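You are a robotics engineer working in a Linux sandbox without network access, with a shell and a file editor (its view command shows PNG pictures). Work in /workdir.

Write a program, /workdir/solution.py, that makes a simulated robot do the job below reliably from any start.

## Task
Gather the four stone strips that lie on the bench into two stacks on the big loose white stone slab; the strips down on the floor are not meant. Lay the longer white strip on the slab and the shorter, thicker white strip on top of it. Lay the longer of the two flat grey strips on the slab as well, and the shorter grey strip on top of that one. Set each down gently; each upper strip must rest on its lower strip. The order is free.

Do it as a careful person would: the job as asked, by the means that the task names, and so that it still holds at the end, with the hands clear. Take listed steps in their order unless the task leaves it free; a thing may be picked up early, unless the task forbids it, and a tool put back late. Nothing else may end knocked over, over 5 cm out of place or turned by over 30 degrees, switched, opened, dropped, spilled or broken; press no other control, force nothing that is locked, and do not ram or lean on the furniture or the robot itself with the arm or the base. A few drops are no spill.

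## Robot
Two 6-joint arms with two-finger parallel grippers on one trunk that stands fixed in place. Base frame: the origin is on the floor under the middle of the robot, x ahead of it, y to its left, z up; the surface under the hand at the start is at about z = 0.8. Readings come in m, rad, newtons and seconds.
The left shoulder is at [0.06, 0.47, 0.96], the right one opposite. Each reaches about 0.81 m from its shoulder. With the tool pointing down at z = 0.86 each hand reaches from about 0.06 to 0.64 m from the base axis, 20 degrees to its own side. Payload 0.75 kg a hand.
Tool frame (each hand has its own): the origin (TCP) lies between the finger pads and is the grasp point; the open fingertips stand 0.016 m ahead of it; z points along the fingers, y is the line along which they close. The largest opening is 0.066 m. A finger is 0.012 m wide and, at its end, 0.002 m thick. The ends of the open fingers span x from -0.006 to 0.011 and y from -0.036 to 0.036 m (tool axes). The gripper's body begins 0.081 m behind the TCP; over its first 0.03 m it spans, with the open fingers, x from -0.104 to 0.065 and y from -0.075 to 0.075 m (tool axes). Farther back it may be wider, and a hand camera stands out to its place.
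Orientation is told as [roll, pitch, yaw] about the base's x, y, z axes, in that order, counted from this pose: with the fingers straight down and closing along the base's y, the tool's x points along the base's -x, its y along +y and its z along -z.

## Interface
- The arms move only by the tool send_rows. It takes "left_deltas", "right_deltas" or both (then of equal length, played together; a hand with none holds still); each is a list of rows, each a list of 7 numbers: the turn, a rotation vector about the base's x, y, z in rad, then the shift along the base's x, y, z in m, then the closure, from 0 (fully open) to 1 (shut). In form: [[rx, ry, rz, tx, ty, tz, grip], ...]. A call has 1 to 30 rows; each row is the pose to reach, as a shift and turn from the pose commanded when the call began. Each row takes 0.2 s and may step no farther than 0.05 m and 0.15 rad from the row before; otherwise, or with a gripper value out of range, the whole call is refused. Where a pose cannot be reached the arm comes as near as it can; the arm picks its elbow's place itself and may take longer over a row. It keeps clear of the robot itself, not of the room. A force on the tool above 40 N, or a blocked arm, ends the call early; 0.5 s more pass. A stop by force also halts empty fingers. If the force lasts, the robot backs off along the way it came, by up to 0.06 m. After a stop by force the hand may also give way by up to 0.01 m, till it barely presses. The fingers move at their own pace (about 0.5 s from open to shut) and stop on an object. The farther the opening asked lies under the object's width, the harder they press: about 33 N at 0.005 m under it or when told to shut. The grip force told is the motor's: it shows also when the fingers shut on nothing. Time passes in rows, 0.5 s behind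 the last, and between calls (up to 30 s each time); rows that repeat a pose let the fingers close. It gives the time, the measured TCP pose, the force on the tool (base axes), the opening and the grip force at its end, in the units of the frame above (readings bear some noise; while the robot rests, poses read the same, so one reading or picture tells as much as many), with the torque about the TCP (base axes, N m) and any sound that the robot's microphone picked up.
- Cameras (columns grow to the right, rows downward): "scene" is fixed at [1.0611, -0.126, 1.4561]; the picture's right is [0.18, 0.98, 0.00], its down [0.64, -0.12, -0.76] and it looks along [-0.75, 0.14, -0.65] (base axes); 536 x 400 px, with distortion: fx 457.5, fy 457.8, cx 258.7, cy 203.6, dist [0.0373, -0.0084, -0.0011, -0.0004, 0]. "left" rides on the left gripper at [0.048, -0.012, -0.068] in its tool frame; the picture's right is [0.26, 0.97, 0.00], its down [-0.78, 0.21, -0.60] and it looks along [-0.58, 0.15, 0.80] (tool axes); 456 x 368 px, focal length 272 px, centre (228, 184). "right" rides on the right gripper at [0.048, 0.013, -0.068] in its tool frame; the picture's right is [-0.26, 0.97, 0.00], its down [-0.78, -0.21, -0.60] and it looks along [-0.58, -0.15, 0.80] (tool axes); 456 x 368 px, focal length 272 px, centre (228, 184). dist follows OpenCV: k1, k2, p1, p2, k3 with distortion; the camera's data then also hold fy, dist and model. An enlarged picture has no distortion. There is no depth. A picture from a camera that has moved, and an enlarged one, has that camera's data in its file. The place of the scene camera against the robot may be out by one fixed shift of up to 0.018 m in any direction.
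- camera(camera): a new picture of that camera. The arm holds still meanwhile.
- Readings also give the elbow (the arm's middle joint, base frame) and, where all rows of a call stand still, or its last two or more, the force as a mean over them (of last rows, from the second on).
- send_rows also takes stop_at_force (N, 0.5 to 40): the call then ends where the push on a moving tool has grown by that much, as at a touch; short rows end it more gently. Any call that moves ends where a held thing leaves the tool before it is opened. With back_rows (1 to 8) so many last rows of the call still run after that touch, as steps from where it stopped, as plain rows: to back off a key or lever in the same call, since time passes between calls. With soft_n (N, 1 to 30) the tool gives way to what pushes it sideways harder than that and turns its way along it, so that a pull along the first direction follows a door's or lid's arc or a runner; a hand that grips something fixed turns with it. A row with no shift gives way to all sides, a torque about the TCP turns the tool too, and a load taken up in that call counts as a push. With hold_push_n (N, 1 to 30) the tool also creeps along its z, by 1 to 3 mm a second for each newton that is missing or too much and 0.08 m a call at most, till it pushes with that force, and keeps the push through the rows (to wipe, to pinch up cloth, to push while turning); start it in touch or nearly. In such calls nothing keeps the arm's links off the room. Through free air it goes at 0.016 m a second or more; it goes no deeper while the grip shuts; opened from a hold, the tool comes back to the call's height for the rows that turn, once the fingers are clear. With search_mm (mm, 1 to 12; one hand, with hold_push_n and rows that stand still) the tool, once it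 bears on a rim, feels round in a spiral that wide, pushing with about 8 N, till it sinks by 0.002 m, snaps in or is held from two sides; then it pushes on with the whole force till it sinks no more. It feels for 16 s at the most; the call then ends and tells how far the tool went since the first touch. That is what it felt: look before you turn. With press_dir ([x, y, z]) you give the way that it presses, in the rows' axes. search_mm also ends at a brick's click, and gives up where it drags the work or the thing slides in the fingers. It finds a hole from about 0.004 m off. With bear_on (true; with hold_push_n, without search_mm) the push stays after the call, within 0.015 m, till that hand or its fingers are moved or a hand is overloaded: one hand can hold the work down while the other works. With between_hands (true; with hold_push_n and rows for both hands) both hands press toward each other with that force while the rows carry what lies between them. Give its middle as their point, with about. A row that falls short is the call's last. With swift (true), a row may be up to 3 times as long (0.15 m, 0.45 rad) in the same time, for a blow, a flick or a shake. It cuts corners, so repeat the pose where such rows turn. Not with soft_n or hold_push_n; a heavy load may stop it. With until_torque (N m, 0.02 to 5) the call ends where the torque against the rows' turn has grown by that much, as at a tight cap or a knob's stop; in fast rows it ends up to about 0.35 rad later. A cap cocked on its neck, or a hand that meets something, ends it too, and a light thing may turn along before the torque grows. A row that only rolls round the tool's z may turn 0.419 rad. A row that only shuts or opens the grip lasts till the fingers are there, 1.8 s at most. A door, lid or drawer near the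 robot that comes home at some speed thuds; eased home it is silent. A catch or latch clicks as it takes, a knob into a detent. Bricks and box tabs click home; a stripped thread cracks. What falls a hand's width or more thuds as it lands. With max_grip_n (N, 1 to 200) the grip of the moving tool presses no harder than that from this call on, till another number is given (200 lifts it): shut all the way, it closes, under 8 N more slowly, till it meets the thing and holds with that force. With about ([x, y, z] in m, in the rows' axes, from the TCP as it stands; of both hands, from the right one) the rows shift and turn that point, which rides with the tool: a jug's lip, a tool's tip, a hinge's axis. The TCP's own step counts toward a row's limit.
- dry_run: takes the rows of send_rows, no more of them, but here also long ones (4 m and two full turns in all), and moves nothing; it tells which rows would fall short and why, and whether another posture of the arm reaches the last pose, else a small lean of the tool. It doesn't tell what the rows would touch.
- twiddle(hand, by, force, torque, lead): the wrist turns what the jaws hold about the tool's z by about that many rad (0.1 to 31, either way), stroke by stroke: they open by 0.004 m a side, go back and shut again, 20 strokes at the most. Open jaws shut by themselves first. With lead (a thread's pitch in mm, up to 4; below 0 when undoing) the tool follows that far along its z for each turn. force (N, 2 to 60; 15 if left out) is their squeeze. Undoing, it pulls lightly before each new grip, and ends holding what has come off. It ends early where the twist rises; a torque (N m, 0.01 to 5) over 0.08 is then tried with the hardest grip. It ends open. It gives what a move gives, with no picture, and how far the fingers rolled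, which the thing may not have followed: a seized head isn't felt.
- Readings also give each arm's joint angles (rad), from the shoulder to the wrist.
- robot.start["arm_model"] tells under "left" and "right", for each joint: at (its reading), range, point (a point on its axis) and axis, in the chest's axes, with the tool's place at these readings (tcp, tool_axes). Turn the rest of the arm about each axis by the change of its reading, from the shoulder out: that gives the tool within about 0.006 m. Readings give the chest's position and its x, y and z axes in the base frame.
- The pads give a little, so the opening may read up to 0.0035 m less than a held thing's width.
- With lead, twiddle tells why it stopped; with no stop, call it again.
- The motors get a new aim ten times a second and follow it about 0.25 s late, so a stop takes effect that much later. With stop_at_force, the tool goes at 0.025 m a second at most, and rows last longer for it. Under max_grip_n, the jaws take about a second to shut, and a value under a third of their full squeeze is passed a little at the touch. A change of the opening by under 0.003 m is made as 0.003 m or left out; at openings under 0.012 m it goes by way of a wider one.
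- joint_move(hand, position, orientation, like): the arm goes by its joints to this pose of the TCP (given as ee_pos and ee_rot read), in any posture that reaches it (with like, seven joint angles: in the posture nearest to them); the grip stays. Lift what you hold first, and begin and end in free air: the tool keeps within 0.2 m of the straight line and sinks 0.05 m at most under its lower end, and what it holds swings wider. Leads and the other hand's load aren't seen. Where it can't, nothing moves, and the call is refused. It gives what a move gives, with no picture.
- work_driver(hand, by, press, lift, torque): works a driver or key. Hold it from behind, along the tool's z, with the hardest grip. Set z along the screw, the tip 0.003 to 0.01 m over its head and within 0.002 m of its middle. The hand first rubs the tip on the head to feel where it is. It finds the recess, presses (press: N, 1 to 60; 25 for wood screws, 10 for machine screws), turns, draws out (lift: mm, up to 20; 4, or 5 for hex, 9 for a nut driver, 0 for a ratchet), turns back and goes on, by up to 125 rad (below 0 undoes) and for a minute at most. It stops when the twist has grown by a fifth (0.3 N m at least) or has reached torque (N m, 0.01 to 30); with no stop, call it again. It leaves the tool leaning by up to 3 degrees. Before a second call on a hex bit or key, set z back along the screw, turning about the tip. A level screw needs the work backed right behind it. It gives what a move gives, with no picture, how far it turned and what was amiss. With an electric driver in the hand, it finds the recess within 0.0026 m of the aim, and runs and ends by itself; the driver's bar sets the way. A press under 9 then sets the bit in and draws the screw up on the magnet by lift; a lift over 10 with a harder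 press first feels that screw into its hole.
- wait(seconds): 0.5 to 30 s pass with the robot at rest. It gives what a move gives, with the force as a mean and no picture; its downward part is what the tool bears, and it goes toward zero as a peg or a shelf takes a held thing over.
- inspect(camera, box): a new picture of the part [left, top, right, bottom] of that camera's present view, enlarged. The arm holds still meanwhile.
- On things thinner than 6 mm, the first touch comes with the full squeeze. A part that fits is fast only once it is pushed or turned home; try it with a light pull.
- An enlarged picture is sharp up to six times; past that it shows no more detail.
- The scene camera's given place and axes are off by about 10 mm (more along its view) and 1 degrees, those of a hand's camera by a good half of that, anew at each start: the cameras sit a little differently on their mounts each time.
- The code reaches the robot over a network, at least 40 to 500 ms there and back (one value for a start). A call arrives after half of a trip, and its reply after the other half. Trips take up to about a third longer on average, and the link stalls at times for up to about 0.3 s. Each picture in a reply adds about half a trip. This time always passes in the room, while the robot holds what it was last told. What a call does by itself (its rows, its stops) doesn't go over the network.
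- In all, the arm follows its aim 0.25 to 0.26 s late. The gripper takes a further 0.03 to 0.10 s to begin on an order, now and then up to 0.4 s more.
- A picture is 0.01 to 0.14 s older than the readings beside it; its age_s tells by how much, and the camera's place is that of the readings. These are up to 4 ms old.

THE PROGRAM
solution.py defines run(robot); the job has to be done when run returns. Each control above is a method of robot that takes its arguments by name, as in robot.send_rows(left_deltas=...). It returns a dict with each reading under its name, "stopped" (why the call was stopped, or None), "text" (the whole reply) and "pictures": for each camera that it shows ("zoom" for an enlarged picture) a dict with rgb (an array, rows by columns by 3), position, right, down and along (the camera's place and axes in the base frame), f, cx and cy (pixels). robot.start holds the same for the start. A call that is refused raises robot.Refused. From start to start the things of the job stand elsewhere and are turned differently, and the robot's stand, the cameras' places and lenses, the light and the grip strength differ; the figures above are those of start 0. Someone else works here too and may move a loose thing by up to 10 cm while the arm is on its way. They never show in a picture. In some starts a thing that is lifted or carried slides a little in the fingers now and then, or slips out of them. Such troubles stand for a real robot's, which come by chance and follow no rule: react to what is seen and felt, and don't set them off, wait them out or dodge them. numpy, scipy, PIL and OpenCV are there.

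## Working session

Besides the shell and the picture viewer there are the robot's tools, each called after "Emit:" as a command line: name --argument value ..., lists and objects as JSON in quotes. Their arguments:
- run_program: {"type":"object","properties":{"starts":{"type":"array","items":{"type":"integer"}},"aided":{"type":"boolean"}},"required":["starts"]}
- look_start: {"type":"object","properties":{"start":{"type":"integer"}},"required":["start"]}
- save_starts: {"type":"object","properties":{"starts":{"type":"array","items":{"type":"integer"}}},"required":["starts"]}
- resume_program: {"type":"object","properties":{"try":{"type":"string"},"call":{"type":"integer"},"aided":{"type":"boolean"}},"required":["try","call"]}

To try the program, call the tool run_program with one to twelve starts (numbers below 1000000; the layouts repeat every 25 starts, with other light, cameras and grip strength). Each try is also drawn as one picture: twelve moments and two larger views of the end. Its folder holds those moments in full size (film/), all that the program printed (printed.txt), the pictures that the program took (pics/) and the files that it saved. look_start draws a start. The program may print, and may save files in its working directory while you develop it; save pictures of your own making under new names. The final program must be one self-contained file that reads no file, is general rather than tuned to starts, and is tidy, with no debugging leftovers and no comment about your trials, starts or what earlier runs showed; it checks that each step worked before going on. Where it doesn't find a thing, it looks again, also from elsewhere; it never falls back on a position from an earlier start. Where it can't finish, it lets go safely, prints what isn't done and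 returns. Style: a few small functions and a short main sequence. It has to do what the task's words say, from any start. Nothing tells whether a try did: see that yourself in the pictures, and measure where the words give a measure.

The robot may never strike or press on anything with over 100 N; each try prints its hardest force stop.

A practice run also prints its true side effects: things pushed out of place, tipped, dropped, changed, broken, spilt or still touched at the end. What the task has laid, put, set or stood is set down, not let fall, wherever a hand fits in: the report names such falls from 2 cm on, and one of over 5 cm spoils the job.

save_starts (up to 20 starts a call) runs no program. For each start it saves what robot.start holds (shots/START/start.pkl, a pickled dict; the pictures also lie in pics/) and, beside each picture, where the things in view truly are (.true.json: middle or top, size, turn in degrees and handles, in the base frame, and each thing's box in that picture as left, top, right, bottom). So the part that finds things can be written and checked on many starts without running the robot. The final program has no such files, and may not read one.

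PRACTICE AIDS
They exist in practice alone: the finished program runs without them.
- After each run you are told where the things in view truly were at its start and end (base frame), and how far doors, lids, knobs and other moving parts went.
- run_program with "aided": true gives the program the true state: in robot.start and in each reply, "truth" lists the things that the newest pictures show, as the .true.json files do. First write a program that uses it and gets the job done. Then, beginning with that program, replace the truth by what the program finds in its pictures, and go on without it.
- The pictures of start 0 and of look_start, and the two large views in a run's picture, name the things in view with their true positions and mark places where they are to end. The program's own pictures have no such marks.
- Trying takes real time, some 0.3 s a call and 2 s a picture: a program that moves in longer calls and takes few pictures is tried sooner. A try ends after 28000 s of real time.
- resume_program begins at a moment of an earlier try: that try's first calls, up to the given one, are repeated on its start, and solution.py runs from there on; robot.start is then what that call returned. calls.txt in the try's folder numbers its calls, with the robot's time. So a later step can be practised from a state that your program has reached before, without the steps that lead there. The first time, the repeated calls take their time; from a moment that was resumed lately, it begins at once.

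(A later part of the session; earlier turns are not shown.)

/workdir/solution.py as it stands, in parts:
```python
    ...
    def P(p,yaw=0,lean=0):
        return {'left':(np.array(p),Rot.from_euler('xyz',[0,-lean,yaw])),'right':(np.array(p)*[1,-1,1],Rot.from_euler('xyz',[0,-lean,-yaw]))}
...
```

```bash
cd /workdir; python3 -c "import matplotlib; print(matplotlib.__version__)"; cat > dev/kin.py <<'EOF'
import numpy as np
from scipy.spatial.transform import Rotation as Rot
DOWN=np.diag([-1.,1,-1])
J=[0,1,3,4,5,6]
def fk(m,q,chest=np.array([0,0,.96])):
    R=np.eye(3); t=np.zeros(3); A=[];P=[]
    for k,j in enumerate(J):
        a=np.array(m['axis'][j]); a=a/np.linalg.norm(a); p=np.array(m['point'][j])
        A.append(R@a); P.append(R@p+t)
        Q=Rot.from_rotvec(a*(q[k]-m['at'][j])).as_matrix()
        t=R@(p-Q@p)+t; R=R@Q
    x=R@m['tcp']+t; T=R@np.array(m['tool_axes']).T
    A=np.array(A);P=np.array(P)
    return x+chest,Rot.from_matrix(T@DOWN),np.vstack([A.T,np.cross(A,x-P).T])
def ik(m,p,R,q):
    q=np.array(q,float)
    for _ in range(20):
        x,Q,Jm=fk(m,q); e=np.r_[(R*Q.inv()).as_rotvec(),p-x]
        q+=np.linalg.solve(Jm.T@Jm+1e-6*np.eye(6),Jm.T@e)
    return q
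EOF
cat > dev/an1.py <<'EOF'
import pickle,sys,numpy as np
from kin import *
np.set_printoptions(linewidth=200,precision=1,suppress=True)
for run in sys.argv[1:]:
  L=pickle.load(open(f'../runs/{run}/log.pkl','rb')); s=L[0][3]
  for h in('left','right'):
    m=s['arm_model'][h]; p=np.array(s[h+'_ee_pos']);R=Rot.from_euler('xyz',s[h+'_ee_rot'])
    q0=np.array(s[h+'_joint angles'])[J]; E=[];D=[];fe=[]
    for n,tag,kw,r in L[1:]:
        row=np.array(kw[h+'_deltas'][-1]); p=p+row[3:6]; R=Rot.from_rotvec(row[:3])*R
        q=np.array(r[h+'_joint angles'])[J]; qc=ik(m,p,R,q)
        x,Q,_=fk(m,q); fe.append(np.r_[(Q*Rot.from_euler('xyz',r[h+'_ee_rot']).inv()).as_rotvec(),x-r[h+'_ee_pos']])
        E.append(qc-q);D.append(q-q0); q0=q
        if run==sys.argv[1] and h=='left' and len(E)<45: print(len(E),'dq',D[-1]*1e3,'e',E[-1]*1e3,'dx',(np.array(r[h+'_ee_pos'])-p)*1e3,r[h+'_contact_force'])
    E=np.array(E)*1e3;D=np.array(D)*1e3
    print(run,h,'fk err',np.abs(fe).max(0)*1e3)
    for seg in range(3):
        e=E[seg*39:(seg+1)*39];d=D[seg*39:(seg+1)*39]
        up=np.array([np.median(e[d[:,j]>4,j]) for j in range(6)]);dn=np.array([np.median(e[d[:,j]<-4,j]) for j in range(6)])
        print('   band',(up-dn)/2,'mid',(up+dn)/2,'sd',np.array([np.std(e[d[:,j]>4,j]) for j in range(6)]))
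EOF
cd dev; python3 an1.py 003_start0 003_start1 003_start3 2>&1 | grep -v Warn
```

```text
1 dq [-316.  -11.  275.    5. -268. -314.] e [-1.9 -6.1  0.8 -4.5 -3.5 -2.8] dx [-1.5 -1.2 -2.3] [10.8, -8.6, 2.7]
2 dq [-17.   7. -28.   0.   5. -19.] e [ -0.6  18.7 -16.7  -4.5   5.2   0.5] dx [-3.5  1.3  3.1] [-14.3, 8.9, -3.6]
3 dq [-14.  33. -48.   0.  12. -14.] e [ -1.5  18.1 -16.1  -4.5   8.2  -0.4] dx [-3.4  0.9  2.8] [-15.2, 7.7, -2.8]
4 dq [-14.  32. -45.   0.  16. -14.] e [ -1.8  19.3 -20.6  -4.5   8.5  -0.6] dx [-4.1  1.1  2.2] [-14.7, 8.0, -3.9]
5 dq [ 5.  3. 28.  0. -5.  5.] e [  7.5 -16.9   0.9  -4.5  -2.8   8.6] dx [ 1.   1.8 -6.3] [17.1, -10.3, 0.8]
6 dq [ 16. -28.  45.   0. -16.  16.] e [  6.4 -21.3   3.3  -4.5  -1.8   7.5] dx [ 1.1  1.6 -7.9] [17.5, -9.0, 1.2]
7 dq [ 15. -35.  49.   0. -16.  15.] e [  7.1 -18.1  -0.2  -4.5   0.5   8.2] dx [ 0.4  1.6 -7.7] [17.1, -10.6, 0.2]
8 dq [ 18. -31.  40.   0. -10.  18.] e [  5.6 -18.4   3.6  -4.5  -2.1   6.7] dx [ 1.   1.5 -6.6] [16.3, -9.0, 0.5]
9 dq [ 17. -31.  44.   0. -11.  17.] e [  6.  -18.    1.8  -4.5  -2.6   7.1] dx [ 0.5  0.8 -5.9] [15.0, -9.8, 0.7]
10 dq [-10.   0. -21.   0.   2. -10.] e [ -1.4  12.6 -19.4  -4.5   6.9  -0.3] dx [-4.1  1.6  0.1] [-10.6, 6.7, -5.1]
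11 dq [-16.  22. -44.   0.  12. -16.] e [ -1.9  21.9 -19.2  -4.5   7.5  -0.8] dx [-4.1  1.1  3.4] [-14.3, 9.1, -4.1]
12 dq [-26.   2.   9.   0.   2. -26.] e [-1.1 -0.1 -0.1 -4.5 -2.7 -0. ] dx [-0.9 -1.   0.4] [9.9, -6.5, 3.5]
13 dq [-26.   0.  25.   2.  -7. -24.] e [ -1.2 -19.1   1.4  -6.5  -3.1  -2.1] dx [-0.9 -1.5 -6.5] [16.1, -9.8, 1.5]
14 dq [-27. -21.  26.   0.  -7. -28.] e [ -1.1 -16.2   0.2  -6.6  -2.8  -1. ] dx [-1.4 -1.  -6.2] [15.5, -9.5, 0.2]
15 dq [18.  0. -7.  0.  0. 17.] e [  7.8   1.9 -17.6  -6.5   3.9   8.9] dx [-2.7  3.9 -3.8] [-6.0, 3.9, -7.4]
16 dq [ 26.   0. -25.   0.   3.  26.] e [  7.9  20.9 -19.1  -6.5   8.3   9. ] dx [-2.5  3.5  2.7] [-13.9, 9.0, -4.1]
17 dq [ 28.  21. -28.  -2.   9.  26.] e [  5.1  19.9 -19.2  -4.5   7.5   8.2] dx [-2.5  3.3  2.9] [-14.0, 9.3, -3.8]
18 dq [ 24.  21. -29.   0.   9.  27.] e [  5.6  19.7 -19.9  -4.5   7.4   5.7] dx [-2.8  3.4  2.8] [-13.1, 9.5, -4.4]
19 dq [ 23.  21. -32.   0.   9.  24.] e [  6.3  20.4 -19.3  -4.5   8.1   5.4] dx [-2.4  3.6  2.8] [-13.8, 10.1, -4.6]
20 dq [-16.   0.  13.   0.   0. -17.] e [-1.4 -1.3 -0.9 -4.5 -1.6 -1.3] dx [-0.9 -1.1 -0.5] [8.9, -7.2, 4.3]
21 dq [-26.  -4.  28.   0.  -9. -25.] e [  0.1 -18.1   0.8  -4.5  -1.5  -0.8] dx [-1.  -0.9 -7.3] [15.5, -10.0, 1.4]
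22 dq [  0. -14.  -6.   0.  28.  -2.] e [  0.1 -15.5 -18.9  -4.5   7.6   1.3] dx [ -4.1   1.4 -12. ] [0.0, -0.8, -9.2]
23 dq [  0.  -8. -29.   2.  40.   0.] e [  0.1 -17.5 -17.3  -6.5   5.    1.3] dx [ -3.2   0.9 -11.7] [-0.5, -1.0, -9.8]
24 dq [  0.  -7. -32.   0.  37.   0.] e [  0.1 -19.1 -14.4  -6.5   5.7   1.3] dx [ -2.6   0.4 -12.2] [-0.5, 0.0, -10.3]
25 dq [  0.   0.  12.   0. -28.   0.] e [  0.1 -10.5   2.7  -6.5  -4.    1.3] dx [-0.7 -0.8 -3.3] [12.7, -9.6, 3.3]
26 dq [  0.   0.  27.   0. -37.   0.] e [ 0.1 -0.5  3.1 -6.5 -4.4  1.3] dx [-0.6 -0.5  1. ] [9.9, -7.0, 4.1]
27 dq [  0.   0.  28.   0. -37.   0.] e [ 0.1 10.9  0.8 -6.5 -4.5  1.2] dx [-0.9 -0.4  4.9] [5.9, -4.1, 5.6]
28 dq [ -2.   3.  22.   0. -36.   0.] e [ 2.1 20.6  3.  -6.5 -5.4  1.2] dx [-0.4 -0.6  8.7] [2.4, -2.7, 6.3]
29 dq [  0.  12.  26.  -2. -39.   0.] e [ 2.1 22.6 -0.5 -4.5 -2.9  1.2] dx [-0.8 -0.1  8.9] [1.8, -1.6, 6.4]
30 dq [ 0.  0. -5.  2. 26.  0.] e [  2.1   8.6 -18.   -6.5   7.6   1.2] dx [-3.4  1.7 -1.6] [-9.9, 5.4, -5.0]
31 dq [  0.   0. -23.   0.  35.   0.] e [  2.1  -4.1 -19.2  -6.5   9.5   1.2] dx [-4.   1.6 -7.2] [-5.1, 2.2, -7.6]
32 dq [-96.   0.  79.  37. -47. 145.] e [-1.1  0.5 -2.2 -2.4 -2.4 10.5] dx [-1.2 -0.6 -0.1] [10.3, -6.0, 2.4]
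33 dq [   9.    0.  -86.   31.  152. -216.] e [  4.4  22.  -17.1  -2.9   7.   -1.9] dx [-2.5  2.8  3.8] [-13.0, 8.9, -4.0]
34 dq [ 33.  69. -78. -26. -57. 174.] e [  5.8  18.2 -18.8  -9.1   0.2   9.6] dx [-4.2  2.9  2.7] [-13.4, 9.2, -0.6]
35 dq [  96.    1.  -21.   -4.   33. -242.] e [  9.1  17.4 -18.  -13.1   6.4   3. ] dx [-2.4  2.6  2.5] [-14.3, 11.4, -4.6]
36 dq [  16.  -22.   52. -157. -150.  522.] e [  4.1 -20.4   0.1  -6.5  -0.3   7.4] dx [-0.3  0.6 -9.2] [16.6, -11.8, -0.6]
37 dq [ -63.  -53.  131.   61. -128. -569.] e [  1.1 -16.4  -1.3  -6.4  -2.1   3. ] dx [-1.8  0.  -7.4] [15.5, -10.3, -0.7]
38 dq [  75.   16. -160.   28.  224.  424.] e [  3.   19.5 -19.7  -2.    8.    7. ] dx [-2.2  3.   2.7] [-12.5, 9.4, -4.6]
39 dq [ -70.  197. -266.   95.  206. -272.] e [  0.3  18.9 -23.   -3.1  10.7  -0. ] dx [-3.1  1.3  1.8] [-18.0, 10.3, -4.6]
40 dq [ -328.  -586.   789.   -49.  -281. -1097.] e [  9.6 -19.6  20.5 -23.4 -28.7  12. ] dx [-0.2 -1.7  0.3] [13.9, -4.3, 0.8]
41 dq [-10.   5. -17.  -2.  -2. -13.] e [  9.2  13.   -1.2 -21.4 -25.6  14.6] dx [-5.5  0.   3.6] [-12.4, 1.7, -2.8]
42 dq [ -9.  37. -42.   0.   0.  -9.] e [  8.7  13.2   0.9 -21.4 -23.   14.1] dx [-4.4 -0.5  4.6] [-12.7, 1.1, -4.5]
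43 dq [ -9.  36. -38.   0.   2.  -9.] e [  8.8  14.1  -2.  -21.4 -20.9  14.2] dx [-4.8 -0.3  3.9] [-14.0, 1.2, -4.4]
44 dq [ 2. -2. 19.  0.  0.  2.] e [ 15.7 -20.8  19.9 -21.4 -25.   21.1] dx [ 1.   0.3 -0.8] [14.9, -2.0, 0.8]
003_start0 left fk err [2.6 3.5 3.  0.8 0.8 1. ]
   band [ 3.6 18.8  9.9  3.1  5.1  4.3] mid [ 2.4  0.7 -9.1 -6.   2.4  3.6] sd [1.5 1.4 1.6 1.5 1.4 1.4]
   band [ 3.6 16.4  9.3  0.4  5.   4.1] mid [ 14.    0.2   9.9 -23.  -25.5  20.7] sd [2.5 2.4 2.4 4.9 3.5 2.2]
   band [ 3.3 22.  10.2  2.3  4.5  2.6] mid [  2.   -4.8 -17.1  -7.   11.6   6.1] sd [1.2 2.3 2.3 2.4 2.4 2.6]
003_start0 right fk err [2.2 2.7 3.  0.7 0.8 0.9]
   band [ 2.9 19.9 10.4  1.   6.1  3. ] mid [ 3.2 -0.2 -7.6 -4.  -1.8  4.5] sd [1.2 1.9 1.9 5.2 2.3 1.7]
   band [ 4.4 15.3  9.9  2.2  6.6  3.6] mid [ 12.5   1.1   8.6 -18.7 -26.   21.1] sd [1.1 1.9 2.2 2.7 1.8 2.7]
   band [ 3.1 22.4  9.1  2.2  5.6  3.2] mid [  2.6  -6.6 -13.5  -6.5   4.9   9.7] sd [1.3 1.4 3.6 4.3 1.5 4. ]
003_start1 left fk err [2.7 2.7 2.5 0.8 0.7 0.9]
   band [ 3.  19.9  7.9  0.9  5.3  4.3] mid [ 2.7 -1.3 -7.  -2.9  1.2  5.6] sd [1.9 7.6 3.7 3.7 4.3 2.1]
   band [ 3.9 15.5  7.6  1.3  5.7  5.3] mid [ 17.9  -0.5   9.  -19.  -24.6  22.8] sd [2.7 2.7 1.7 5.  2.8 3.2]
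   band [ 2.6 22.5  9.   2.8  5.7  4. ] mid [  1.4  -6.9 -13.2  -5.5   5.9   8.6] sd [ 1.6 10.9  5.3  4.4  2.3  5. ]
003_start1 right fk err [2.3 3.1 2.9 0.7 0.7 0.9]
   band [ 3.2 19.9  9.5  2.3  5.   4.8] mid [ 3.6  1.7 -9.5 -5.8  0.4  4.2] sd [1.5 2.3 3.3 2.2 3.4 2.3]
   band [ 4.4 16.3  9.4  0.9  5.6  4.8] mid [ 19.6   2.6   8.2 -21.5 -27.1  29.6] sd [2.3 4.  2.9 2.1 3.7 4.2]
   band [ 3.3 23.3  9.7  2.   4.8  3.9] mid [  1.6  -2.  -20.6  -2.7   8.8   3.9] sd [1.6 1.6 4.4 3.5 1.8 3.7]
003_start3 left fk err [3.6 3.2 2.5 0.7 0.7 1.1]
   band [ 2.4 18.6  9.4  2.   7.3  2.8] mid [ 1.2 -7.5 -2.   0.1 -1.2  0.1] sd [1.9 7.2 5.3 3.6 5.2 3.6]
   band [ 3.4 16.5  9.4  2.4  6.2  4. ] mid [ 11.4  -1.4   4.7 -17.3 -18.9  18.4] sd [3.8 2.7 3.  2.1 5.  2.8]
   band [ 3.1 21.3  9.5  3.   5.2  4.2] mid [  0.8  -8.1 -13.4  -3.5   6.1   6.4] sd [2.1 2.6 4.1 4.  2.3 3.3]
003_start3 right fk err [3.2 1.9 2.3 0.8 0.7 0.7]
   band [ 3.8 16.5  9.1 -0.4  5.4  4. ] mid [ 2.   1.7 -5.7  1.3 -0.8  0.5] sd [2.6 3.  3.7 5.3 2.8 3.3]
   band [ 2.4 15.   8.1  1.6  6.2  2.4] mid [ 14.4   1.1  13.2 -22.1 -29.8  21.6] sd [2.4 4.4 4.  0.8 3.1 3.4]
   band [ 3.3 21.4 10.8  2.2  6.2  3.9] mid [  1.5  -6.2 -10.8  -2.5   7.3   4.4] sd [1.4 3.9 3.2 3.9 2.3 3.5]Traceback (most recent call last):
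  File "<string>", line 1, in <module>
    import matplotlib; print(matplotlib.__version__)
    ^^^^^^^^^^^^^^^^^
ModuleNotFoundError: No module named 'matplotlib'
```

```bash
cd /workdir/dev; cat > common.py <<'EOF'
import numpy as np, cv2, pickle, json
from PIL import Image
def load(s):
    d=pickle.load(open(f'/workdir/shots/{s}/start.pkl','rb')); th={}
    for c in ['scene','left','right']:
        for t in json.load(open(f'/workdir/shots/{s}/pics/000_{c}.true.json'))['things']:
            if 'stone' in t['name'] and 'size' in t: th[NAMES[t['size'][0]]]=t
    return d,th
NAMES={.297:'long white',.239:'short white',.301:'long grey',.201:'short grey',.315:'slab'}
def project(p,X):
    c=(np.asarray(X)-p['position'])@np.array([p['right'],p['down'],p['along']]).T
    x=c[...,0]/c[...,2];y=c[...,1]/c[...,2]
    if 'dist' in p:
        k1,k2,p1,p2,k3=p['dist']; r=x*x+y*y; g=1+r*(k1+r*(k2+r*k3))
        x,y=x*g+2*p1*x*y+p2*(r+2*x*x),y*g+p1*(r+2*y*y)+2*p2*x*y
    return np.stack([p['f']*x+p['cx'],p.get('fy',p['f'])*y+p['cy']],-1)
def rect(p,c,yaw,z,hx,hy,res):
    a,b=np.meshgrid(np.arange(-hx,hx,res),np.arange(-hy,hy,res),indexing='ij')
    X=np.stack([c[0]+a*np.cos(yaw)-b*np.sin(yaw),c[1]+a*np.sin(yaw)+b*np.cos(yaw),a*0+z],-1)
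    uv=project(p,X).astype(np.float32)
    return cv2.remap(p['rgb'],uv[...,0],uv[...,1],cv2.INTER_CUBIC)
EOF
cat > an2.py <<'EOF'
from common import *
W=Image.new('RGB',(400*5,340*4)); V=Image.new('RGB',(600*3,300*7))
for s in range(20):
    d,th=load(s); t=th['slab']; p=d['pictures']['scene']
    W.paste(Image.fromarray(rect(p,t['centre'],np.radians(t['yaw'])+np.pi/2,.815,.17,.2,.001)),((s%5)*400,(s//5)*340))
    V.paste(Image.fromarray(rect(p,(.43,.03),0,.812,.3,.6,.002)),((s%3)*600,(s//3)*300))
W.save('/tmp/a.png');V.save('/tmp/b.png')
EOF
python3 an2.py
```

```text
(no output)
```

View /tmp/a.png

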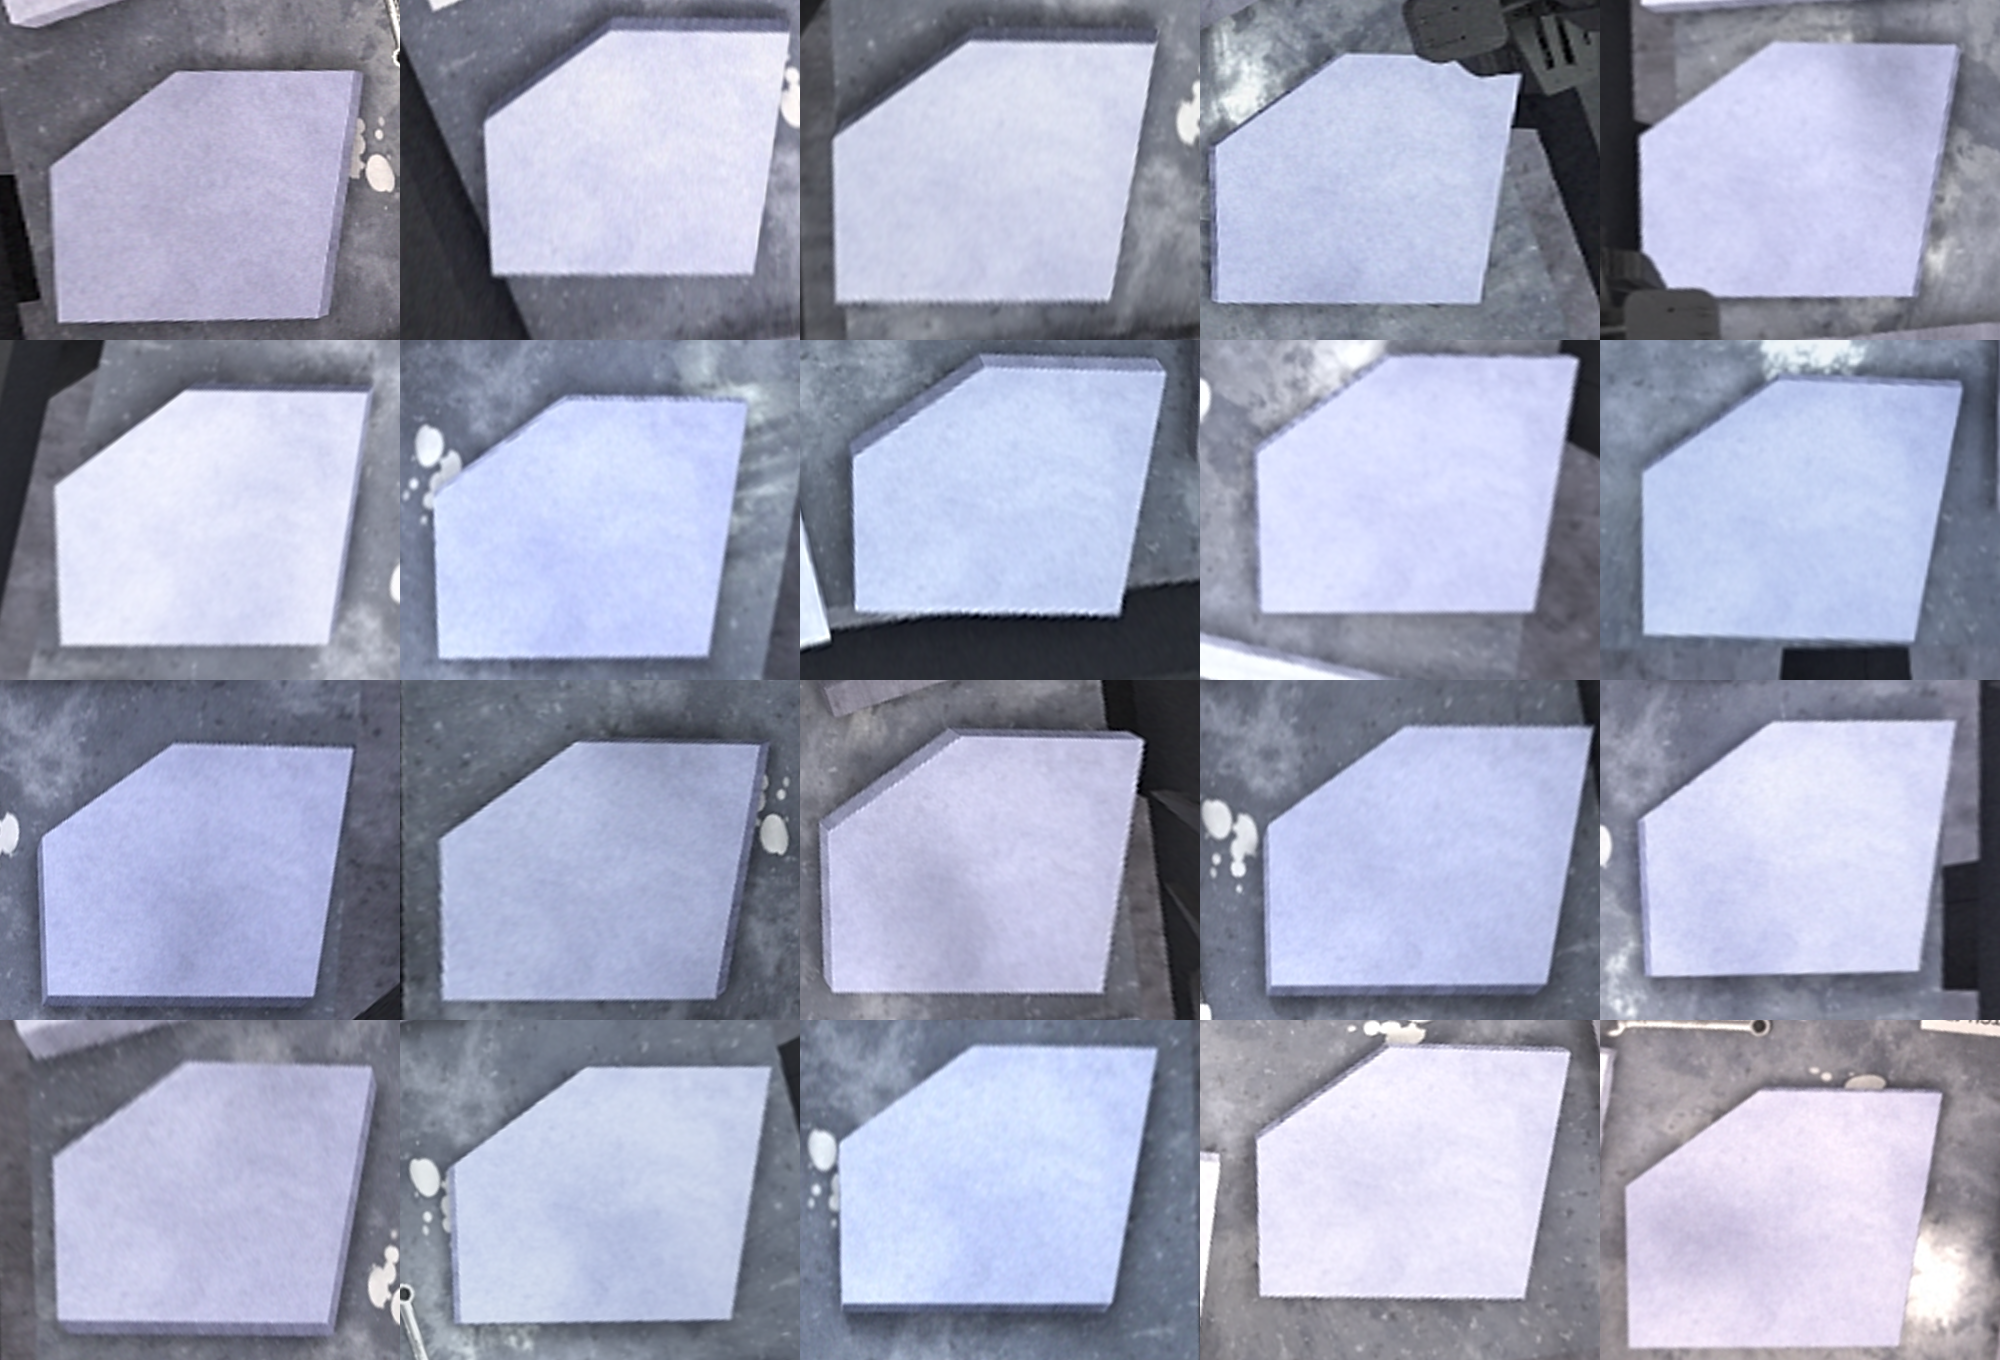

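View /tmp/b.png

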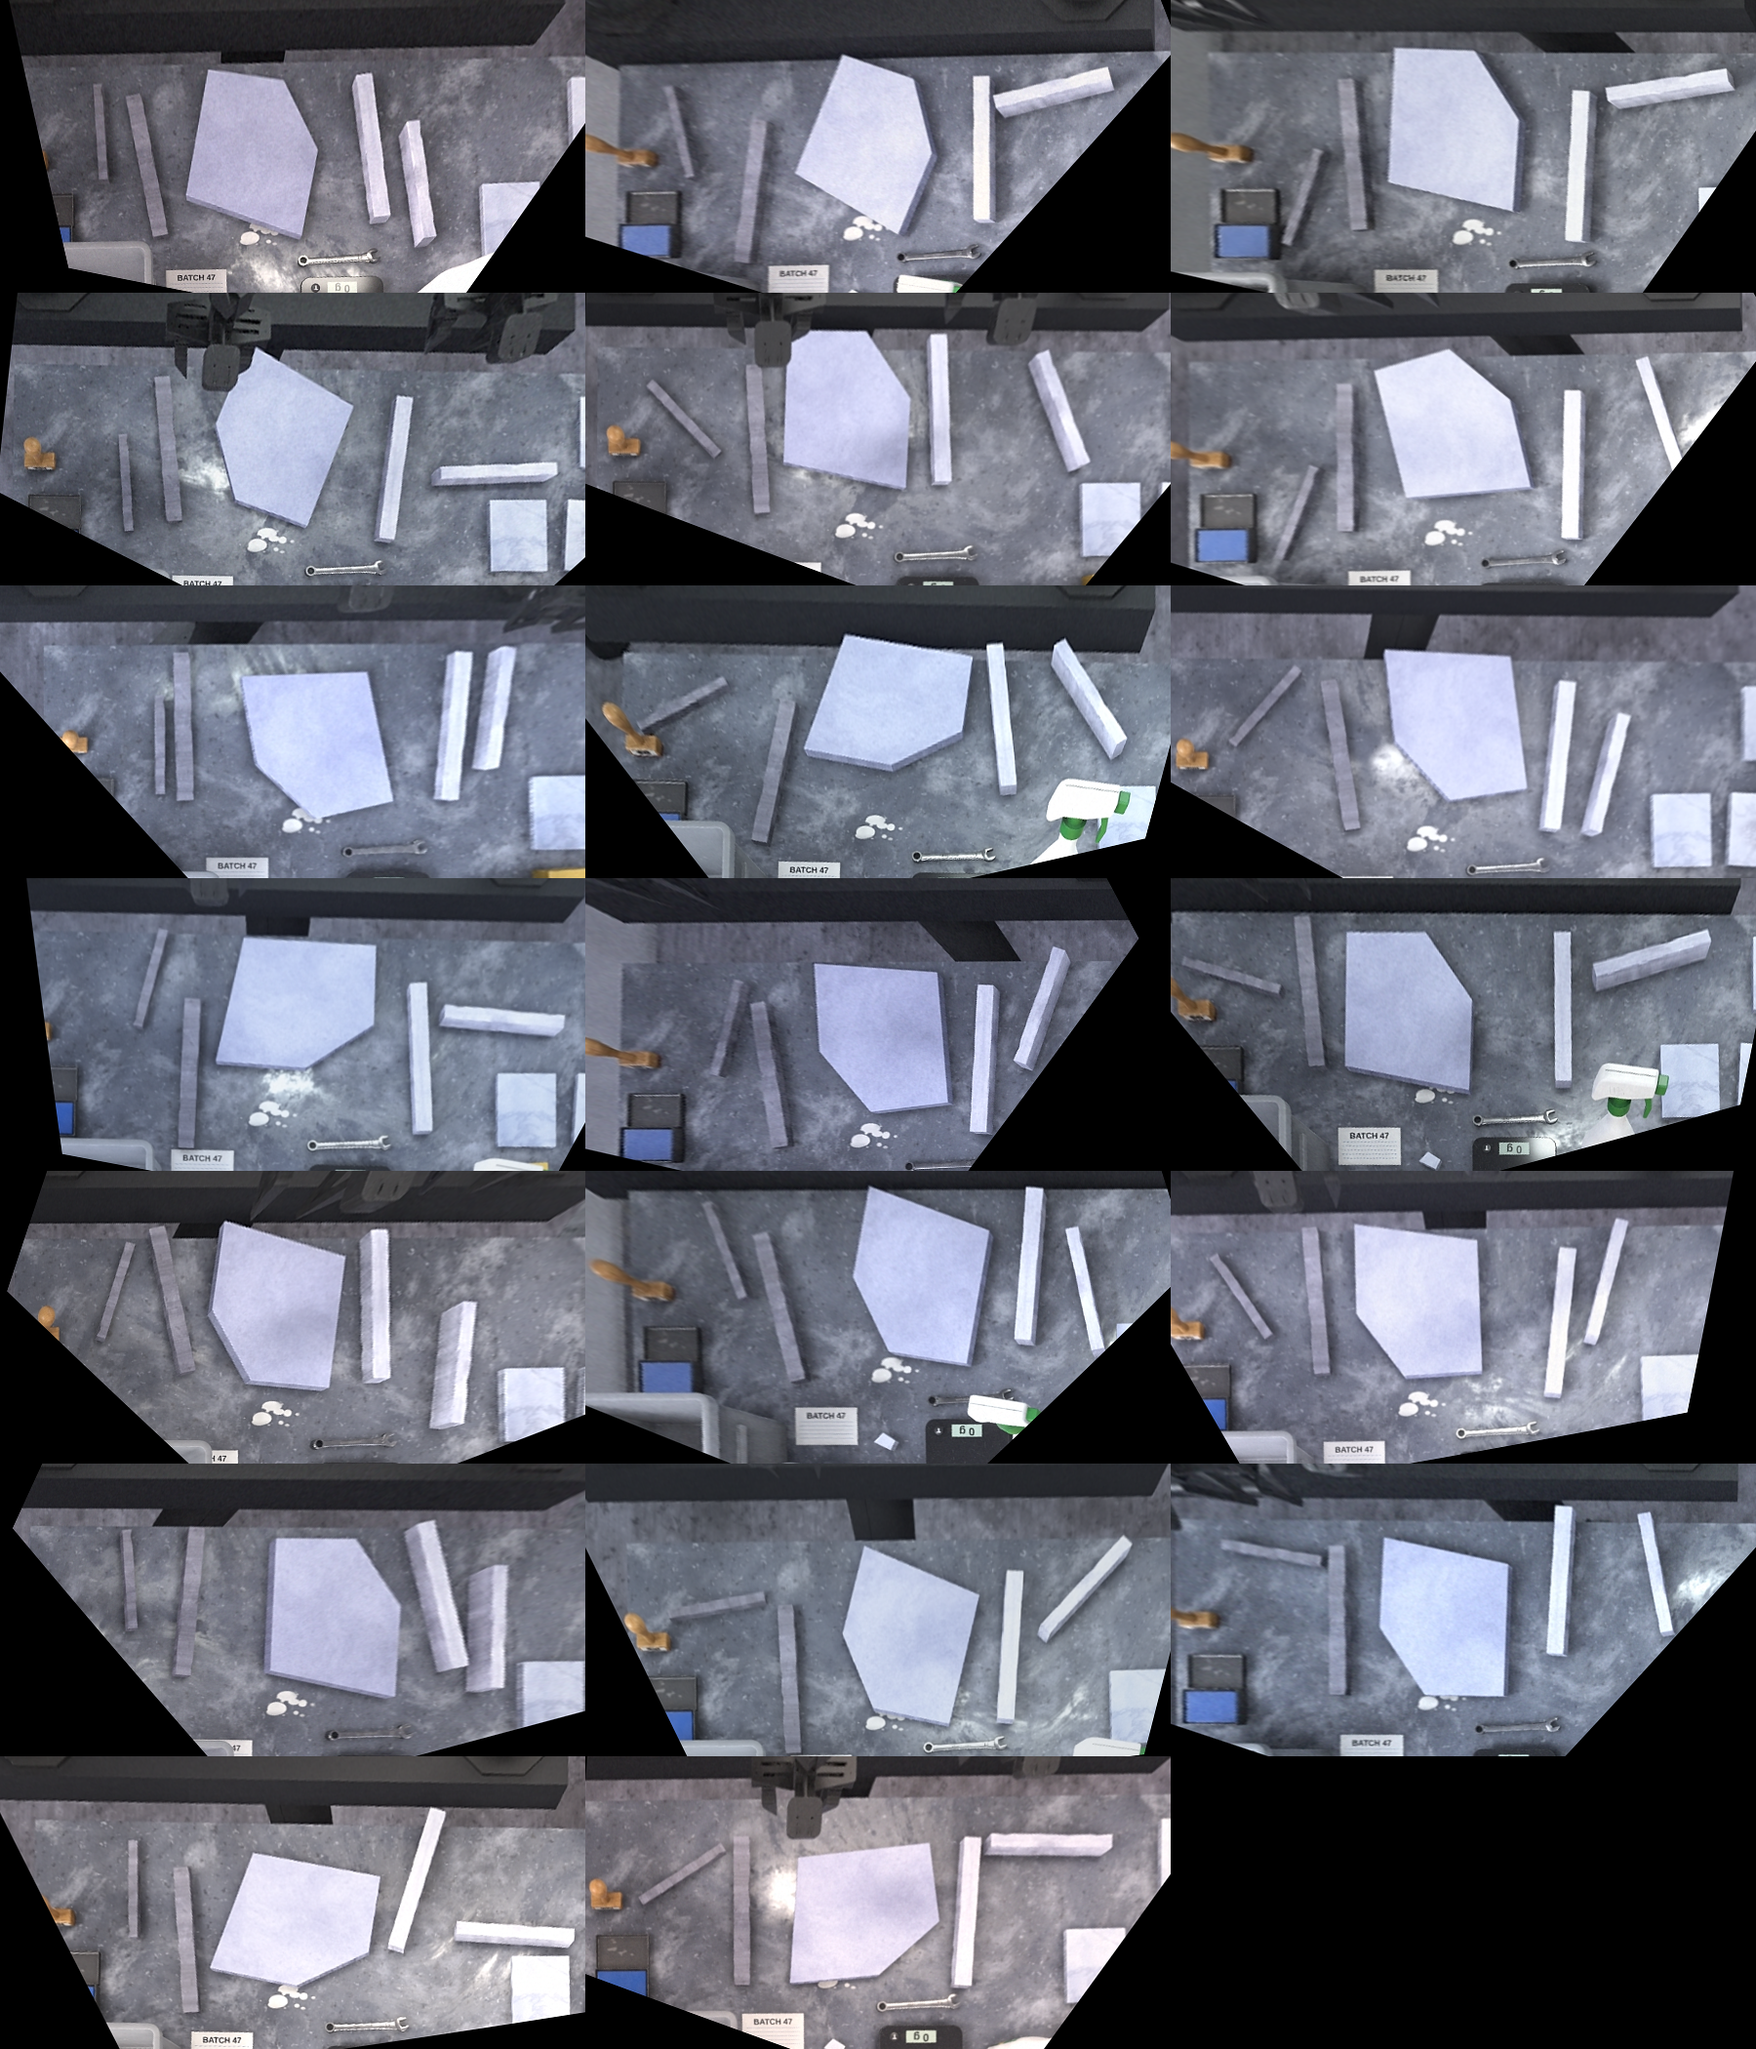

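```bash
cd /workdir/dev; cat > an3.py <<'EOF'
import pickle,sys,numpy as np
from kin import *
np.set_printoptions(linewidth=200,precision=2,suppress=True)
for run in sys.argv[1:]:
  L=pickle.load(open(f'../runs/{run}/log.pkl','rb')); s=L[0][3]
  for h in('left','right'):
    m=s['arm_model'][h]; p=np.array(s[h+'_ee_pos']);R=Rot.from_euler('xyz',s[h+'_ee_rot'])
    q0=np.array(s[h+'_joint angles'])[J]; E=[];D=[];T=[]
    for n,tag,kw,r in L[1:]:
        row=np.array(kw[h+'_deltas'][-1]); p=p+row[3:6]; R=Rot.from_rotvec(row[:3])*R
        q=np.array(r[h+'_joint angles'])[J]
        x,Q,Jm=fk(m,q)
        e=np.linalg.solve(Jm,np.r_[(R*Rot.from_euler('xyz',r[h+'_ee_rot']).inv()).as_rotvec(),p-r[h+'_ee_pos']])
        E.append(e);D.append(q-q0); q0=q; T.append(Jm.T@np.r_[r[h+'_moment'],r[h+'_contact_force']])
    E=np.array(E)*1e3;D=np.array(D)*1e3;T=np.array(T)
    print(run,h)
    for seg in range(3):
        sl=slice(seg*39,(seg+1)*39);e=E[sl];d=D[sl];t=T[sl]
        up=np.array([np.median(t[d[:,j]>4,j]) for j in range(6)]);dn=np.array([np.median(t[d[:,j]<-4,j]) for j in range(6)])
        f=[np.polyfit(t[:,j],e[:,j],1) for j in range(6)]
        print('   tau band',(up-dn)/2,'mid',(up+dn)/2,'mrad/Nm',np.array([a[0] for a in f]),'res',np.array([np.std(e[:,j]-np.polyval(f[j],t[:,j])) for j in range(6)]))
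EOF
python3 an3.py 003_start0 003_start1 003_start3 2>&1 | grep -v Warn
```

```text
003_start0 left
   tau band [-0.2   0.74 -5.29  0.1   3.1  -0.03] mid [ 0.06  0.66  0.08 -0.14 -0.17 -0.03] mrad/Nm [ -7.64   1.02  -1.97   0.39   1.49 -75.93] res [ 2.3  16.58  2.34  2.06  3.04  2.53]
   tau band [-0.25  0.49 -4.44 -0.04 -0.09 -0.03] mid [ 0.02  0.44  0.09  0.19 -0.46  0.01] mrad/Nm [ -9.46  -2.78  -2.26  -0.25   0.29 -67.58] res [ 3.26 14.28  2.26  2.33  4.13  3.95]
   tau band [-0.57  0.89 -5.6   0.29  3.24  0.03] mid [ 0.29  0.93  0.14  0.03 -0.38 -0.  ] mrad/Nm [-1.05 -0.35 -1.79  0.33  1.07 40.85] res [ 2.49 19.18  3.15  3.28  3.59  3.2 ]
003_start0 right
   tau band [-0.24  0.71 -5.28  0.1   2.97 -0.03] mid [-0.07  0.63  0.21 -0.16 -0.09 -0.02] mrad/Nm [ -6.55   0.76  -2.06   0.4    1.84 -68.74] res [ 2.61 16.94  2.35  2.37  3.78  2.04]
   tau band [-0.27  0.58 -4.12 -0.19 -0.02 -0.03] mid [-0.09  0.45 -0.33  0.16 -0.66  0.01] mrad/Nm [ -8.82  -2.68  -2.3   -1.39  -0.03 -36.76] res [ 2.61 13.44  3.01  1.54  4.52  3.3 ]
   tau band [-0.4   1.1  -5.72  0.28  3.57  0.03] mid [-0.01  0.84  0.24  0.04  0.05 -0.  ] mrad/Nm [-1.26 -0.44 -1.85 -1.07  1.36 63.34] res [ 2.95 19.45  2.49  4.31  3.81  3.75]
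003_start1 left
   tau band [-0.23  0.46 -4.51 -0.11  2.55 -0.04] mid [ 0.05  0.61 -0.01 -0.03 -0.22 -0.02] mrad/Nm [ -7.95  -0.76  -1.98  -4.41   1.83 -78.5 ] res [ 2.09 17.89  4.19  2.48  5.71  2.47]
   tau band [-0.21  0.32 -3.87 -0.09 -0.47 -0.05] mid [ 0.07  0.37  0.01  0.12 -0.42 -0.03] mrad/Nm [ -7.74  -3.73  -2.18  -1.02   0.05 -88.76] res [ 3.75 13.5   2.45  2.28  4.21  4.71]
   tau band [-0.01  0.54 -4.79  0.14  2.88  0.02] mid [-0.08  0.74  0.1   0.02 -0.26  0.01] mrad/Nm [-0.89 -1.65 -2.15 -1.66  1.88 46.28] res [ 2.36 19.71  3.99  3.73  5.    4.86]
003_start1 right
   tau band [-0.26  0.79 -5.26  0.01  2.99 -0.03] mid [-0.02  0.65  0.25 -0.12 -0.11  0.  ] mrad/Nm [ -6.2    0.82  -2.04  -0.67   1.66 -81.8 ] res [ 2.72 17.17  3.2   1.41  3.9   2.97]
   tau band [-0.25  0.53 -4.57 -0.05 -0.29 -0.04] mid [-0.    0.4   0.05  0.18 -0.38 -0.01] mrad/Nm [ -8.74  -2.41  -2.36   0.92   0.26 -73.96] res [ 3.22 14.19  3.44  1.6   4.55  3.41]
   tau band [-0.53  1.04 -5.64  0.23  3.4   0.01] mid [ 0.02  1.    0.26 -0.    0.11  0.01] mrad/Nm [-1.49 -0.37 -1.95  0.69  1.25 28.7 ] res [ 3.43 20.52  3.64  3.49  4.02  5.13]
003_start3 left
   tau band [-0.29  0.77 -4.76 -0.03  2.32 -0.03] mid [ 0.03  0.52  0.42 -0.19  0.22  0.  ] mrad/Nm [ -5.46   0.47  -2.2   -0.14   1.97 -67.39] res [ 2.48 16.65  5.46  1.89  7.05  3.18]
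   tau band [-0.24  0.52 -3.93 -0.03 -0.3  -0.03] mid [-0.01  0.42  0.09  0.28 -0.46  0.01] mrad/Nm [ -9.75  -2.22  -2.42  -0.64   0.22 -70.79] res [ 4.13 14.    3.27  1.62  5.51  4.55]
   tau band [-0.49  0.79 -5.33  0.15  3.22  0.03] mid [ 0.28  0.73  0.06  0.01 -0.02  0.  ] mrad/Nm [-1.61 -0.86 -1.98  0.32  1.49 56.57] res [ 2.99 19.05  4.12  4.33  4.8   4.65]
003_start3 right
   tau band [-0.32  0.86 -5.43  0.13  3.03 -0.03] mid [ 0.02  0.55  0.01 -0.15 -0.18 -0.01] mrad/Nm [ -7.38   1.28  -1.72  -0.69   1.72 -88.01] res [ 3.08 14.98  4.98  2.43  4.39  3.52]
   tau band [-0.28  0.59 -4.24 -0.03 -0.03 -0.04] mid [-0.01  0.41 -0.24  0.23 -0.62  0.  ] mrad/Nm [ -7.04  -2.55  -2.09  -1.71  -0.01 -56.84] res [ 3.32 13.68  3.98  1.68  5.32  3.58]
   tau band [-0.43  1.05 -5.64  0.25  3.54  0.01] mid [-0.04  0.86  0.3  -0.04  0.09  0.  ] mrad/Nm [-1.07 -0.32 -2.01  0.51  1.63 44.22] res [ 3.06 19.44  5.03  3.81  5.27  4.57]
```

```bash
cd /workdir; cat > solution.py <<'EOF'
import numpy as np, pickle, cv2
from scipy.spatial.transform import Rotation as Rot
LOG=[]
BAND=np.array([3.5,19,9.5,2,5.5,4])*1e-3
JOINTS=[0,1,3,4,5,6]
NAMES={.297:'long white',.239:'short white',.301:'long grey',.201:'short grey',.315:'slab'}
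SLAB=np.array([(0.158,-0.033),(0.024,-0.127),(-0.158,-0.125),(-0.116,0.127),(0.156,0.127)])
TRUTH={}
def call(robot,name,tag='',**kw):
    r=getattr(robot,name)(**kw); note(r); LOG.append((name,tag,kw,r,dict(TRUTH),{h:a.r for h,a in ARMS.items()})); return r
def note(r):
    for t in r.get('truth',[]):
        if 'stone' in t['name'] and 'size' in t: TRUTH[NAMES[t['size'][0]]]=t
ARMS={}
def att(yaw,lean=0): return Rot.from_euler('xyz',[0,-lean,yaw])
class Arm:
    def __init__(s,robot,side):
        s.robot,s.side,s.r=robot,side,robot.start; s.model=robot.start['arm_model'][side]; s.play=np.zeros(6); s.grip=0
        s.shoulder=np.array(s.model['point'][1])+robot.start['chest position']
    def read(s,k): return np.array(s.r[f'{s.side}_{k}'])
    @property
    def pos(s): return s.read('ee_pos')
    @property
    def rot(s): return Rot.from_euler('xyz',s.read('ee_rot'))
    def jac(s,q):
        R,t,A,P=np.eye(3),np.zeros(3),[],[]
        for j,a in zip(JOINTS,q):
            ax,p=np.array(s.model['axis'][j]),np.array(s.model['point'][j])
            A.append(R@ax);P.append(R@p+t)
            Q=Rot.from_rotvec(ax*(a-s.model['at'][j])).as_matrix(); t,R=R@(p-Q@p)+t,R@Q
        return np.vstack([np.transpose(A),np.cross(A,R@s.model['tcp']+t-np.array(P)).T])
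    def move(s,pos,rot=None,step=.025,tag='',**kw):
        rot=s.rot if rot is None else rot
        d=np.r_[(rot*s.rot.inv()).as_rotvec(),pos-s.pos]
        n=int(np.clip(np.ceil(max(np.linalg.norm(d[3:])/step,np.linalg.norm(d[:3])/.09)),1,29))
        q=q0=s.read('joint angles')[JOINTS]; play=s.play; off0=s.jac(q)@(BAND*play); rows=[]
        for k in range(n+1):
            Jm=s.jac(q); dq=np.linalg.solve(Jm.T@Jm+1e-5*np.eye(6),Jm.T@d)
            play=np.where(np.abs(dq)>.002,np.sign(dq),play)
            o=Jm@(BAND*play)-off0
            rows.append([*map(float,(Rot.from_rotvec(o[:3])*Rot.from_rotvec(d[:3]*k/n)).as_rotvec()),*map(float,d[3:]*k/n+o[3:]),s.grip]); q=q+dq/n
        s.r=call(s.robot,'send_rows',tag,**{s.side+'_deltas':rows},**kw)
        e=np.r_[(rot*s.rot.inv()).as_rotvec(),pos-s.pos]; Jm=s.jac(s.read('joint angles')[JOINTS])
        s.play=np.clip(play+np.linalg.solve(Jm.T@Jm+1e-5*np.eye(6),Jm.T@e)/BAND,-1,1)
        if s.r['stopped'] and 'measured one' in s.r['stopped']: s.play=np.zeros(6)
        print(f'{s.side} {tag:9s} n={n} at',s.pos,'err',np.round(-e*1e3,1),'F',s.read('contact_force'),s.read('grip_width'),s.r['stopped'] or '')
    def fingers(s,w,tag='',**kw):
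        s.grip=float(np.clip(1-w/.066,0,1)); p=s.pos
        s.r=call(s.robot,'send_rows',tag,**{s.side+'_deltas':[[0,0,0,0,0,0,s.grip]]*2},**kw)
        print(s.side,tag,'width',s.read('grip_width'),s.read('grasp_force'),'moved',np.round((s.pos-p)*1e3,1),s.r['stopped'] or '')
def project(p,X):
    c=(np.asarray(X)-p['position'])@np.array([p['right'],p['down'],p['along']]).T
    return c[...,:2]/c[...,2:]*p['f']+[p['cx'],p['cy']]
def zoom(robot,c,tag,r=.2):
    uv=project(robot.start['pictures']['scene'],np.array(c)+r*np.array([[1,0,0],[-1,0,0],[0,1,0],[0,-1,0],[.7,.7,0],[-.7,.7,0],[.7,-.7,0],[-.7,-.7,0]]))
    lo=np.clip(uv.min(0),0,[500,370]);hi=np.clip(uv.max(0),30,[536,400])
    call(robot,'inspect',tag,camera='scene',box=[int(x) for x in (*lo,*hi)])
def show(n):
    t=TRUTH[n]; print('     truth',n,t['centre'],t['yaw'],t['tilt'],t['foot_top_z'])
def axis(y): return np.array([np.cos(y),np.sin(y),0])
def tp(n):
    t=TRUTH[n]; return np.array([*t['centre'][:2],t['foot_top_z'][0]]),np.radians((t['yaw']+90)%180-90)
def run(robot):
    np.set_printoptions(suppress=True,linewidth=200)
    try: job(robot)
    finally: pickle.dump(LOG,open('log.pkl','wb'))
def job(robot):
    note(robot.start)
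    for h in('left','right'): ARMS[h]=Arm(robot,h)
    LOG.append(('start','',{},robot.start,dict(TRUTH),{h:a.r for h,a in ARMS.items()}))
    park=lambda a:a.move(np.array([.2,.28*np.sign(a.shoulder[1]),1.05]),att(0),tag='park')
    for a in ARMS.values(): park(a)
    call(robot,'camera','parked',camera='scene')
    up=lambda z:np.array([0,0,z])
    for name,base,h in(('long grey','slab','right'),('short grey','long grey','right'),('long white','slab','left'),('short white','long white','left')):
        a=ARMS[h]; L,W,H=TRUTH[name]['size']
        def goal():
            g,gy=tp(base); g[2]=TRUTH[base]['foot_top_z'][1]
            if base=='slab':
                gy=gy if abs(gy)<.6 else 0
                g=g+axis(gy+np.pi/2)*.045*np.sign(a.shoulder[1])
            return g,gy
        c,yaw=tp(name); zoom(robot,c,'zoom '+name)
        a.move(c-axis(yaw)*(L/2-.02)+up(.19),att(yaw),tag='over'); call(robot,'camera','over '+name,camera=h)
        a.fingers(W+.024,'pre')
        for k in range(3):
            c,yaw=tp(name); g,gy=goal()
            for lean in np.radians(np.arange(0,41,5)):
                if all(np.linalg.norm(p+up(.03)+att(y,lean).apply(up(.2))-a.shoulder)<.575 for p,y in((c,yaw),(g,gy))): break
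            R=att(yaw,lean); tip=R.apply(up(.012))
            a.move(c+up(H+.025)+tip,R,tag='hover'); a.move(c+up(H+.025)+tip,R,tag='hover2')
            call(robot,'camera','hover '+name,camera=h); zoom(robot,c,'hover '+name); show(name)
            if np.linalg.norm(tp(name)[0]-c)<.005: break
        print('lean',np.degrees(lean))
        a.move(c+up(H+.012)+tip,R,tag='near')
        a.move(c+up(-.002)+tip,R,step=.003,tag='touch',stop_at_force=6)
        ground=(a.pos-tip)[2]; print('  ground',ground)
        a.move(a.pos+up(.002),R,tag='ease'); ground=(a.pos-tip)[2]-c[2]
        a.fingers(0,'close'); call(robot,'camera','closed '+name,camera=h); show(name)
        z=max(g[2]+.018,.852 if h=='left' else .84)
        a.move(np.r_[c[:2],z+ground]+tip,R,step=.012,tag='lift');a.move(np.r_[c[:2],z+ground]+tip,R,step=.012,tag='lift2')
        call(robot,'camera','lifted '+name,camera=h); show(name)
        R=att(gy,lean); tip=R.apply(up(.012)); side=axis(gy+np.pi/2)*.045*np.sign(a.shoulder[1])
        mid=(c+g)/2; a.move(np.r_[mid[:2],z+ground]+tip,att(yaw,lean),tag='mid')
        a.move(np.r_[g[:2],z+ground]+tip+side,R,tag='beside')
        call(robot,'camera','beside '+name,camera=h); zoom(robot,g,'beside '+name); show(name)
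        g,gy=goal(); R=att(gy,lean); tip=R.apply(up(.012))
        a.move(np.r_[g[:2],z+ground]+tip,R,tag='above');a.move(np.r_[g[:2],z+ground]+tip,R,tag='above2')
        call(robot,'camera','above '+name,camera=h); zoom(robot,g,'above '+name); show(name)
        a.move(g+up(ground+.011)+tip,R,step=.008,tag='near')
        a.move(g+up(ground-.008)+tip,R,step=.002,tag='set',stop_at_force=7)
        call(robot,'camera','set '+name,camera=h); show(name)
        a.fingers(W+.02,'open')
        a.move(a.pos+up(.06),R,step=.015,tag='clear'); a.fingers(.066,'wide'); call(robot,'camera','clear '+name,camera=h); show(name)
        a.move(g-axis(gy)*.12+up(.19),att(gy),tag='after'); call(robot,'camera','after '+name,camera=h)
        park(a); call(robot,'camera','done '+name,camera='scene'); zoom(robot,tp('slab')[0],'done '+name,.22); show(name)
EOF
```

```text
(no output)
```

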